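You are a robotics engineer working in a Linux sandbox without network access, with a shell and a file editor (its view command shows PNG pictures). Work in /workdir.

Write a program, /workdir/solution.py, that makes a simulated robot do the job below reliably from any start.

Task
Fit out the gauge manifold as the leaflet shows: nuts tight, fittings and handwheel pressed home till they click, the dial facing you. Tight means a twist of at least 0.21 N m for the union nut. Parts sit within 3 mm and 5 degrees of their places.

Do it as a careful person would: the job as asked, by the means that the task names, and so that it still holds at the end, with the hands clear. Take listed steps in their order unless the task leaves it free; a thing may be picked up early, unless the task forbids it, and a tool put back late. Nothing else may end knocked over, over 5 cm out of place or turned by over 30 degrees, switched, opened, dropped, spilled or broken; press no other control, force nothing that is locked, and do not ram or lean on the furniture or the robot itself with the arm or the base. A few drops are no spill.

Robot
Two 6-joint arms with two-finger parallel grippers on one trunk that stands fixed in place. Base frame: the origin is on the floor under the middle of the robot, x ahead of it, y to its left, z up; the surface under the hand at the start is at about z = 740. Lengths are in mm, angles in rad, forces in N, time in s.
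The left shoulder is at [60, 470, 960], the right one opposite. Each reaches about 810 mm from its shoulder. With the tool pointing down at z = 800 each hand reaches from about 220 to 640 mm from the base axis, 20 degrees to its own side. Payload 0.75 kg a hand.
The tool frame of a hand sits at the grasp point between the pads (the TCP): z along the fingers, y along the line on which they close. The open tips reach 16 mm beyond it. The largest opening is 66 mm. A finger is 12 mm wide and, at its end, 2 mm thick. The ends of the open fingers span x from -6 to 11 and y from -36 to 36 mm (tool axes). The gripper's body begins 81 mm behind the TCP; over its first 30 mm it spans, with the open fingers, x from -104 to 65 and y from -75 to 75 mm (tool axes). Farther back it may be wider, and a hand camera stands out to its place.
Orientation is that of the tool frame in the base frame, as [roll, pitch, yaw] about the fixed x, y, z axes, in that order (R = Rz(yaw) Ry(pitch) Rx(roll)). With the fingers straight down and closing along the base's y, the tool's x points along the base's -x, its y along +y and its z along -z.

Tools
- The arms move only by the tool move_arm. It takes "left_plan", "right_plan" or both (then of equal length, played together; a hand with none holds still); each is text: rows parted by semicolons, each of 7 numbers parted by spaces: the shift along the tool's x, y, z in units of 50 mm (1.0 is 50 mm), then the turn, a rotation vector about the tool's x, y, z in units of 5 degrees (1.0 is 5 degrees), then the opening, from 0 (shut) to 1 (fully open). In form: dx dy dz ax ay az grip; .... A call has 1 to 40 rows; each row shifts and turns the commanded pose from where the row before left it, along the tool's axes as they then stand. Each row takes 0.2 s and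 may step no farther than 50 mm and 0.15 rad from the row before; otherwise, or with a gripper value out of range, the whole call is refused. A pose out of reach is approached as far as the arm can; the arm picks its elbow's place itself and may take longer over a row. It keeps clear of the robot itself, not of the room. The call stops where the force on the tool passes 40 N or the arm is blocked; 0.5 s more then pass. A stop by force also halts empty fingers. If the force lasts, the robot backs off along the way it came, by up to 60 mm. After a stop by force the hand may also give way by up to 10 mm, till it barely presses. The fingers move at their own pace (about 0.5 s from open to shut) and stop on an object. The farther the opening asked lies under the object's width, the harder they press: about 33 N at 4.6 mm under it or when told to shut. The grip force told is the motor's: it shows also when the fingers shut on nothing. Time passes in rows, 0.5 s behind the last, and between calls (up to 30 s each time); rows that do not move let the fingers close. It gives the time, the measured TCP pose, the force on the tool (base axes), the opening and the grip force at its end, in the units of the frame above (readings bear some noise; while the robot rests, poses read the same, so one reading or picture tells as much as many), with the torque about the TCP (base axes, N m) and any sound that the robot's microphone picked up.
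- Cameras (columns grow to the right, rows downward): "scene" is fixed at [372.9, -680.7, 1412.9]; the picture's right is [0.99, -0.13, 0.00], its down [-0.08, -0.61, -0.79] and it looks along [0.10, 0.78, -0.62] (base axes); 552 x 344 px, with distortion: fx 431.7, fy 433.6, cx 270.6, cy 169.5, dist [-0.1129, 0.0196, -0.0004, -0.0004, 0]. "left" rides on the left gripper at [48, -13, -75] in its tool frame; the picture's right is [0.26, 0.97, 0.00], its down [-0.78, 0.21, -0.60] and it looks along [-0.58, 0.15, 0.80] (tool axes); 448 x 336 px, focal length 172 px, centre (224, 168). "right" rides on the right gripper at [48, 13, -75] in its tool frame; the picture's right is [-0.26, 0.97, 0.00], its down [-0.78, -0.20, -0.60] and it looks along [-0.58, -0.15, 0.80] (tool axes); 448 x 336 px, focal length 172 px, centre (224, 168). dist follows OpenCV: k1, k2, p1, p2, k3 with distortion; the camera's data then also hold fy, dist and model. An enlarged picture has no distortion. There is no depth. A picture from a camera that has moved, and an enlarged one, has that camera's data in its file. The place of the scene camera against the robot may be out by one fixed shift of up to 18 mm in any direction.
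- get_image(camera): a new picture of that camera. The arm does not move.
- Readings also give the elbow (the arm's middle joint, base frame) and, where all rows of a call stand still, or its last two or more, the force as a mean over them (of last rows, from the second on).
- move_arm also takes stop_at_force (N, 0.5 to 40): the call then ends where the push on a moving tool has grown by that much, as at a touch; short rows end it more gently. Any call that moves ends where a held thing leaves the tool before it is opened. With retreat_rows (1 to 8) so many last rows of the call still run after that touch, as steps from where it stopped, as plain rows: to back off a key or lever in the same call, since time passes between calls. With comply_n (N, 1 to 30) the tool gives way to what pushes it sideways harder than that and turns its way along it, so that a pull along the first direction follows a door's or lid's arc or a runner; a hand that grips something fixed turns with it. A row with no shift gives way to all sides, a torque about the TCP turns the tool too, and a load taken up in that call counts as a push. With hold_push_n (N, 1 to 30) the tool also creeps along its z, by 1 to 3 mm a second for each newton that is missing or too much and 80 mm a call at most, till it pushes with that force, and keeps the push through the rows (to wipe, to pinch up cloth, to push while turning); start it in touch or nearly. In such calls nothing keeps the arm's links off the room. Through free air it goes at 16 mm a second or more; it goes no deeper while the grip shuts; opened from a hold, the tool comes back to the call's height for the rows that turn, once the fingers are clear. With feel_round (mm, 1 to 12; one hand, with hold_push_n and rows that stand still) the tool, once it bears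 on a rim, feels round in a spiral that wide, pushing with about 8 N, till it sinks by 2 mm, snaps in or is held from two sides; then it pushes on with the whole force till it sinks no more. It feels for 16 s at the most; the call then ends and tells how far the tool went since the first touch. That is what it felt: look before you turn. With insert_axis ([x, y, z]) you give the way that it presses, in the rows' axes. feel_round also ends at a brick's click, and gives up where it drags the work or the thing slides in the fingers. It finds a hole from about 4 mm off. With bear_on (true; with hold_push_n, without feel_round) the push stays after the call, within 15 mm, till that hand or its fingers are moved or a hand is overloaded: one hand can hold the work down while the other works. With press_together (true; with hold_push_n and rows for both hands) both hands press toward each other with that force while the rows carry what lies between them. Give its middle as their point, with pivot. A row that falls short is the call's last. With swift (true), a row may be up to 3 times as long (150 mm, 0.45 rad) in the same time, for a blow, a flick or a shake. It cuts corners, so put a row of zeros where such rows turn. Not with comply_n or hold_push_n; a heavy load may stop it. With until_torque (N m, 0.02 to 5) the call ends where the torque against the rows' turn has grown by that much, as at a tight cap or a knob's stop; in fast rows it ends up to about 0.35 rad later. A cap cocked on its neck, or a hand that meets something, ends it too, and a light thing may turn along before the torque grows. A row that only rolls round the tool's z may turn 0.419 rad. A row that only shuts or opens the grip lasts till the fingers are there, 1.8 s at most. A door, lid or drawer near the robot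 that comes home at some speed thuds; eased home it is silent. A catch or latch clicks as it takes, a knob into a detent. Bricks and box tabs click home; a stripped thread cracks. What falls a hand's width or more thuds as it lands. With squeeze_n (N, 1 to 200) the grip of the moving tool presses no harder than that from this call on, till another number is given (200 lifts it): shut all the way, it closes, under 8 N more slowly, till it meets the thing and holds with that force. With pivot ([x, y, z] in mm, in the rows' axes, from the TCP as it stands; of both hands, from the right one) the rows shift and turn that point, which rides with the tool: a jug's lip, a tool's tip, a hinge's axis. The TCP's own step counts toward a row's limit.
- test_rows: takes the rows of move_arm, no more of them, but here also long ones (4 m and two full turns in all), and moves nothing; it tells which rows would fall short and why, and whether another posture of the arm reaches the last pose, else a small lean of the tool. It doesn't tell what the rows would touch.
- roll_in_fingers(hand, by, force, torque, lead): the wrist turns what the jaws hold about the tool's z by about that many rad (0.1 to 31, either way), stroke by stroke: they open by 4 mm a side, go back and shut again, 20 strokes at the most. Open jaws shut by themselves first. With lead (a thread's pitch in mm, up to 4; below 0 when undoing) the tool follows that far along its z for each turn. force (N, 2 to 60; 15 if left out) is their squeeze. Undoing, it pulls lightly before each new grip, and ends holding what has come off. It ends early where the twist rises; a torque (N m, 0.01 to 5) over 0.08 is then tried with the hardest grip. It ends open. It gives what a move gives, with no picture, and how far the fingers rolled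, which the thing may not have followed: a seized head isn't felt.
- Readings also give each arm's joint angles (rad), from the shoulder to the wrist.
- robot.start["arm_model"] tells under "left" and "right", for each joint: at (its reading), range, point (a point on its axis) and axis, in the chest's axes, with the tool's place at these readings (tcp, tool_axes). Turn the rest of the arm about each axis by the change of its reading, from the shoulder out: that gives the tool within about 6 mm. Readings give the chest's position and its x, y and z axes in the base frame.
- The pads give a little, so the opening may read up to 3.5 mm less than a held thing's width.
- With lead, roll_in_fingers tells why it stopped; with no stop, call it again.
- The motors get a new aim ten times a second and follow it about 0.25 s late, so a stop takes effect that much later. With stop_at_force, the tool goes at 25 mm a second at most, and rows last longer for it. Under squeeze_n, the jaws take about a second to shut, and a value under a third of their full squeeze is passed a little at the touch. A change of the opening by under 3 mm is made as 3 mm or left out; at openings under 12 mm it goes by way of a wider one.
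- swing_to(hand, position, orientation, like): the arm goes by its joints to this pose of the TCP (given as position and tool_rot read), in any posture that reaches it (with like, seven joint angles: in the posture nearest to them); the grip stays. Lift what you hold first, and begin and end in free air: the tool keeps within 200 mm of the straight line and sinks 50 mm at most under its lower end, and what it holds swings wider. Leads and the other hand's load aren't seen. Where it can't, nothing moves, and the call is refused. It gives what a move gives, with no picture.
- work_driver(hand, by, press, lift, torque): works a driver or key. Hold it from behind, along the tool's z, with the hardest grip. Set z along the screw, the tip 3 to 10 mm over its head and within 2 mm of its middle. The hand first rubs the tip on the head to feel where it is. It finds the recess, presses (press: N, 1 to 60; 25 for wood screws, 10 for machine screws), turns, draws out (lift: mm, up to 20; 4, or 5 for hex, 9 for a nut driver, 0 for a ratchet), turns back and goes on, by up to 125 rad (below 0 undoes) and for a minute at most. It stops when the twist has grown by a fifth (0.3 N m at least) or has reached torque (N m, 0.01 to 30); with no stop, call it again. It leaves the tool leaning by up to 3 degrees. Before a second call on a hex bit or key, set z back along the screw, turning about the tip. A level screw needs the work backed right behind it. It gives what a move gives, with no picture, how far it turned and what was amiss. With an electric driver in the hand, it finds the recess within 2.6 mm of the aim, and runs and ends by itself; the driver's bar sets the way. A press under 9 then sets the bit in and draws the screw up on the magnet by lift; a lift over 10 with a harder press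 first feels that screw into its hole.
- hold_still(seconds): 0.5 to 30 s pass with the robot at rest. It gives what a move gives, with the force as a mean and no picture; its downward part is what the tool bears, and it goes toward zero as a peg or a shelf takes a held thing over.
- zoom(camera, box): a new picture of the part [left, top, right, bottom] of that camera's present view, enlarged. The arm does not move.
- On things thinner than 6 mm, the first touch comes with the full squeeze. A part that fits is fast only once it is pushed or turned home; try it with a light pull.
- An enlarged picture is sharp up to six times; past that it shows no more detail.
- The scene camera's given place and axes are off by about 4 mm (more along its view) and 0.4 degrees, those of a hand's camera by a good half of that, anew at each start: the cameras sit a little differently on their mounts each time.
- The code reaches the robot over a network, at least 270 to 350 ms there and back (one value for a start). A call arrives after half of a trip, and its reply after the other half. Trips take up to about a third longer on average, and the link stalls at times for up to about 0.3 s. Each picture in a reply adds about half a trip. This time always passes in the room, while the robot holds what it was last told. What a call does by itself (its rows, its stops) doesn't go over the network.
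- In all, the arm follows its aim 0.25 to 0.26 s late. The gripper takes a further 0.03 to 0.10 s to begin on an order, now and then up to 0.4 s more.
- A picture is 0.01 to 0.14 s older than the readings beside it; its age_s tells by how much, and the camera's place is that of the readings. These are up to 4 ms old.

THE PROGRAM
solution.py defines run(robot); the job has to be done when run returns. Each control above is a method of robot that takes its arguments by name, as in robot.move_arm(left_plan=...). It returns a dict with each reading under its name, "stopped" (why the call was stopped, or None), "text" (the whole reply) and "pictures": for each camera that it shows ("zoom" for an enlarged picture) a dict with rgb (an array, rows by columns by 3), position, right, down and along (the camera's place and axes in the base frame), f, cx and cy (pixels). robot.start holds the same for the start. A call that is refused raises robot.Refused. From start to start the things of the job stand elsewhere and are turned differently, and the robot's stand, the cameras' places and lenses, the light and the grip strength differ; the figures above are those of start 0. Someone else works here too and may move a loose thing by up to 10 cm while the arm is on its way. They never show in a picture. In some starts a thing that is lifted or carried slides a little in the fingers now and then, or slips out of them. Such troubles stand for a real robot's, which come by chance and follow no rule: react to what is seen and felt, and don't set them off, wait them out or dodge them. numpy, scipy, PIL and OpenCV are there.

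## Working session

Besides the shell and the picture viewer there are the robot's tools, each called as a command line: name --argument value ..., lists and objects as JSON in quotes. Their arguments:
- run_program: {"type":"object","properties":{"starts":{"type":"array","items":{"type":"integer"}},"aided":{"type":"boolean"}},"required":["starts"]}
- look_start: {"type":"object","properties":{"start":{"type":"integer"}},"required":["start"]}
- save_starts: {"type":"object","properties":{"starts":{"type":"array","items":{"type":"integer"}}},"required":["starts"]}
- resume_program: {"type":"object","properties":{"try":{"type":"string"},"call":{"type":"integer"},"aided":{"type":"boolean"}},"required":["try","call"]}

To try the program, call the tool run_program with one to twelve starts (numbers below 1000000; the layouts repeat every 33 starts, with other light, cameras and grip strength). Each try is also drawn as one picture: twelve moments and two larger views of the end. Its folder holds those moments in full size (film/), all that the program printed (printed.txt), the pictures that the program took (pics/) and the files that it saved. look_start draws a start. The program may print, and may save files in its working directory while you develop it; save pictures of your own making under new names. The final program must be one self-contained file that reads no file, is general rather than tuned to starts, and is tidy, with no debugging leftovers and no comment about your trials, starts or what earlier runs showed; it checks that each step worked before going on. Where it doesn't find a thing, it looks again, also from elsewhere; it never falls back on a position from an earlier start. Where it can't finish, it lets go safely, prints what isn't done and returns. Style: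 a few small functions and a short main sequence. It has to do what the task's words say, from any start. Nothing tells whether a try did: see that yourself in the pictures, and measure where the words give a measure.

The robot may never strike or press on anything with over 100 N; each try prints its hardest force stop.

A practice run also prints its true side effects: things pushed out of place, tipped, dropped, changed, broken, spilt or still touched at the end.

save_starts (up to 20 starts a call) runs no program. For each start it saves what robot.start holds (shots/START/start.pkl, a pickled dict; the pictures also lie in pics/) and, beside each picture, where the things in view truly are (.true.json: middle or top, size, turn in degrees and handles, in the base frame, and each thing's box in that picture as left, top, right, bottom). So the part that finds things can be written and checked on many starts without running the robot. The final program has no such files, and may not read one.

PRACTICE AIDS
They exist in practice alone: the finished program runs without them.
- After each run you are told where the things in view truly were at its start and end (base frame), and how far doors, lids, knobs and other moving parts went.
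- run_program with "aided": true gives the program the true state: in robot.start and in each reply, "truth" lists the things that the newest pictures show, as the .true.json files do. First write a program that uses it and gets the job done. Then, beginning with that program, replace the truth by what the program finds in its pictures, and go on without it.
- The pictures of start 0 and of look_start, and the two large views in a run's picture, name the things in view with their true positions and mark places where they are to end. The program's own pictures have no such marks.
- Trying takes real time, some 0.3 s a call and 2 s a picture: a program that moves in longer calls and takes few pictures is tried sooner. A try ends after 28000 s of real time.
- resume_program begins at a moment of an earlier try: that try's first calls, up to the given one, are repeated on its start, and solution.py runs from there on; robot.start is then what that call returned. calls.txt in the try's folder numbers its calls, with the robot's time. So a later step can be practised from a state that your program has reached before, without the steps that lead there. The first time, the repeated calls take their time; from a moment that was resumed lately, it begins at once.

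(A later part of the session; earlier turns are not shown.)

```bash
cd /workdir && sed -n 1,60p solution.py && echo ...... && tail -n 110 solution.py
```

```text
"""Fit out the gauge manifold: ferrules, union nuts, fittings, handwheel.

All places are in the manifold's frame (mm): the origin is on the bench under
the bar, x runs across it away from the robot, y along it and z up.  Each arm
calibrates itself in that frame from its own camera's pictures of the manifold.
"""
from contextlib import suppress
from dataclasses import dataclass
from functools import cache
from itertools import combinations, product

import cv2
import numpy as np
from scipy.ndimage import gaussian_filter1d
from scipy.spatial.transform import Rotation

UP = np.array([0.0, 0.0, 1.0])
BENCH_Z = 740.0

# The manifold and its rack.
PORTS = {"dial": 120.0, "sensor": 54.0, "vent": -12.0, "hose": -78.0}
PORT_TOP, VALVE_Y, STEM_TOP = 56.0, -140.0, 62.0
FEET_Y = (87.0, -111.0)
RACK_X = 110.0
SLOTS = {"vent": -110.0, "dial": -40.0, "hose": 30.0, "sensor": 100.0}

# Each part as slices from its foot up: from, to, half sizes in x and y, radius.
SHAPES = {
    "ferrule": [(0, 12, 0, 0, 8)],
    "nut": [(0, 18.5, 0, 0, 16)],
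    "handwheel": [(0, 14, 0, 0, 8), (14, 24, 0, 0, 16.5)],
    "hose": [(0, 40, 0, 0, 6), (40, 52, 0, 0, 9), (52, 78, 0, 0, 7)],
    "vent": [(0, 40, 0, 0, 6), (40, 56, 0, 0, 11), (56, 70, 0, 0, 12.5)],
    "sensor": [(0, 40, 0, 0, 6), (40, 88, 0, 0, 15), (88, 96, 0, 0, 6)],
    "dial": [(0, 47, 0, 0, 7), (54, 89, 11, 24.5, 0), (47, 96, 11, 17, 0)],
}

# The arms.
UPPER_ARM, FOREARM, HAND, ELBOW_BEND = 305.87, 300.0, 199.8, 0.196
SHOULDERS = {"left": np.array([60.0, 470.0, 960.0]), "right": np.array([60.0, -470.0, 960.0])}
FULL_OPENING = 66.0
PAD_X, TIP_Z = 3.15, 16.0


class Failed(Exception):
    """A step could not be done."""


class Upset(Failed):
    """A move did not go as planned, but the step may be tried again."""


# ---------------------------------------------------------------- geometry

def vec(*values):
    return np.array(values, float)


def unit(v):
    return v / np.linalg.norm(v, axis=-1, keepdims=True)
......


def turn_stroke(arm, nut, span, twists):
    """Turn the gripped nut by up to `span` degrees and tell how far; near its seat go by steps and note the twist."""
    start, angle = arm.pose, 0.0

    def joints_at(degrees):
        return arm.joints_for(start.swung(nut.foot, -np.radians(degrees)).shifted(-UP * THREAD_PITCH * degrees / 360))

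    if nut.foot[2] - THREAD_PITCH * span / 360 > TIGHT_NUT_Z + 0.7:
        path = [joints_at(degrees) for degrees in np.linspace(0, span, int(span / 7) + 2)[1:]]
        arm.drive(path, push=3, until_torque=0.3)
        return np.degrees(-arm.pose.minus(start)[5]) % 360
    while angle < span - 2 and arm.width > GRIPS["nut"][0] - 3.3 and not is_tight(twists):
        angle = min(angle + (4 if max(twists[-3:], default=0) > 0.2 else 13), span)
        arm.drive([joints_at(angle)], push=3)
        twists.append(arm.twist)
    return angle


def screw(cell, nut):
    """Screw a nut down, stroke by stroke, till the wrist feels that it is tight; tell whether it then sits low."""
    arm, hold, first, last = plan_strokes(cell, nut)
    spin, turned, twists = (first + last) / 2, 0.0, []
    cell.travel(arm, (upright(nut.foot, spin) @ hold).shifted(UP * 22), opening_for("nut"))
    arm.sight(arm.picture(), cell.solids())
    arm.lower(upright(nut.foot, spin) @ hold, PAD, 1.5)
    while not is_tight(twists):
        if turned > 1600:
            raise Failed("a nut does not come tight")
        spins = np.linspace(spin, first, 2 + int(np.degrees(abs(first - spin)) / 7))[1:]
        arm.drive([arm.joints_for(upright(nut.foot, spin) @ hold) for spin in spins])
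        arm.settle(upright(nut.foot, first) @ hold, PAD, 1.2)
        arm.grip(0)
        if abs(arm.width + 1.5 - GRIPS["nut"][0]) > 3:
            raise Upset("the fingers did not close on the nut")
        angle = turn_stroke(arm, nut, np.degrees(first - last), twists)
        spin, turned = first - np.radians(angle), turned + angle
        nut.foot[2] = max(TIGHT_NUT_Z, nut.foot[2] - THREAD_PITCH * angle / 360)
        arm.ease()
        arm.grip(opening_for("nut"))
    arm.go(arm.pose.shifted(UP * 22), step=8)
    seen = Part("nut", upright(nut.foot))
    return cell.inspect(arm, seen) and seen.foot[2] < TIGHT_NUT_Z + 2


# ---------------------------------------------------------------- the job

STEPS = ([(kind, port) for kind in ("ferrule", "nut") for port in PORTS]
         + [(kind, None) for kind in ("hose", "vent", "dial", "sensor", "handwheel")])


def persist(cell, attempt, what, tries=14):
    """Repeat an attempt until it succeeds, recovering from upsets."""
    for _ in range(tries):
        try:
            if result := attempt():
                return result
        except Upset:
            recover(cell)
    raise Failed(f"{what} did not succeed")


def advance(cell, kind, seat):
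    """Do the next carry toward filling a seat; give the part once it sits there."""
    if cell.lost or not cell.spare(kind):
        cell.search()
    if not cell.spare(kind):
        raise Failed(f"no {kind} was found")
    carry = plan_rescue(cell, kind, seat) or plan_next(cell, kind, seat)
    carry.arm.shunned += [carry.pick, carry.place]
    if carry_out(cell, carry):
        carry.arm.shunned.clear()
        if carry.seat is seat:
            carry.part.pose, carry.part.fitted = upright(seat.pose.p), True
            return carry.part


def do_step(cell, kind, port):
    seat = seat_for(kind, port)
    part = persist(cell, lambda: advance(cell, kind, seat), f"fitting the {kind}")
    if kind == "nut":
        persist(cell, lambda: screw(cell, part), "tightening a nut", 3)


def withdraw(cell):
    """Let go of whatever is held and take the hands clear."""
    arm = cell.active
    for attempt in range(3 if arm else 0):
        with suppress(Failed, cell.robot.Refused):
            if arm.held or attempt:
                recover(cell)
            cell.travel(arm, cell.parked(arm))
            return


def run(robot):
    cell, steps = Cell(robot), list(STEPS)
    try:
        cell.find_manifold()
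        for arm in cell.arms:
            cell.calibrate(arm)
        cell.search()
        while steps:
            do_step(cell, *steps[0])
            steps.pop(0)
    except (Failed, robot.Refused) as reason:
        undone = ", ".join(f"{kind} ({port} port)" if port else kind for kind, port in steps)
        print(f"Stopped: {reason}. Not done: {undone}")
    withdraw(cell)
```

```bash
cd /workdir/runs && ls 043_start998 && for d in 043_start*; do echo "$d printed: $(wc -c < $d/printed.txt) bytes; calls: $(wc -l < $d/calls.txt)"; done; head -c 600 043_start998/calls.txt; echo; grep -il "stop" 043_start*/calls.txt | head
```

```text
calls.txt
film
film.png
pics
printed.txt
solution.py
043_start1002 printed: 0 bytes; calls: 1110
043_start1006 printed: 0 bytes; calls: 1015
043_start1009 printed: 0 bytes; calls: 1082
043_start1013 printed: 0 bytes; calls: 1019
043_start1015 printed: 0 bytes; calls: 1045
043_start1016 printed: 0 bytes; calls: 976
043_start1017 printed: 0 bytes; calls: 1009
043_start1021 printed: 0 bytes; calls: 1094
043_start32 printed: 0 bytes; calls: 1023
043_start992 printed: 0 bytes; calls: 1005
043_start995 printed: 0 bytes; calls: 1079
043_start998 printed: 0 bytes; calls: 1134
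1 0.2 s zoom
2 3.6 s move_arm
3 3.9 s zoom
4 8.9 s move_arm
5 9.9 s swing_to
6 16.3 s move_arm
7 16.6 s get_image
8 17.1 s get_image
9 20.8 s move_arm
10 21.1 s get_image
11 24.7 s move_arm
12 25.0 s get_image
13 29.0 s move_arm
14 29.3 s get_image
15 32.2 s move_arm
16 32.4 s get_image
17 39.5 s move_arm
18 40.5 s swing_to
19 46.9 s move_arm
20 47.2 s get_image
21 47.6 s get_image
22 51.4 s move_arm
23 51.7 s get_image
24 55.3 s move_arm
25 55.6 s get_image
26 59.2 s move_arm
27 59.5 s get_image
28 62.3 s move_arm
29 62.5 s get_image
30 63.1 s get_image
31 63.6 s zoom
32 66.4 s zoom
33 69.1 s
```

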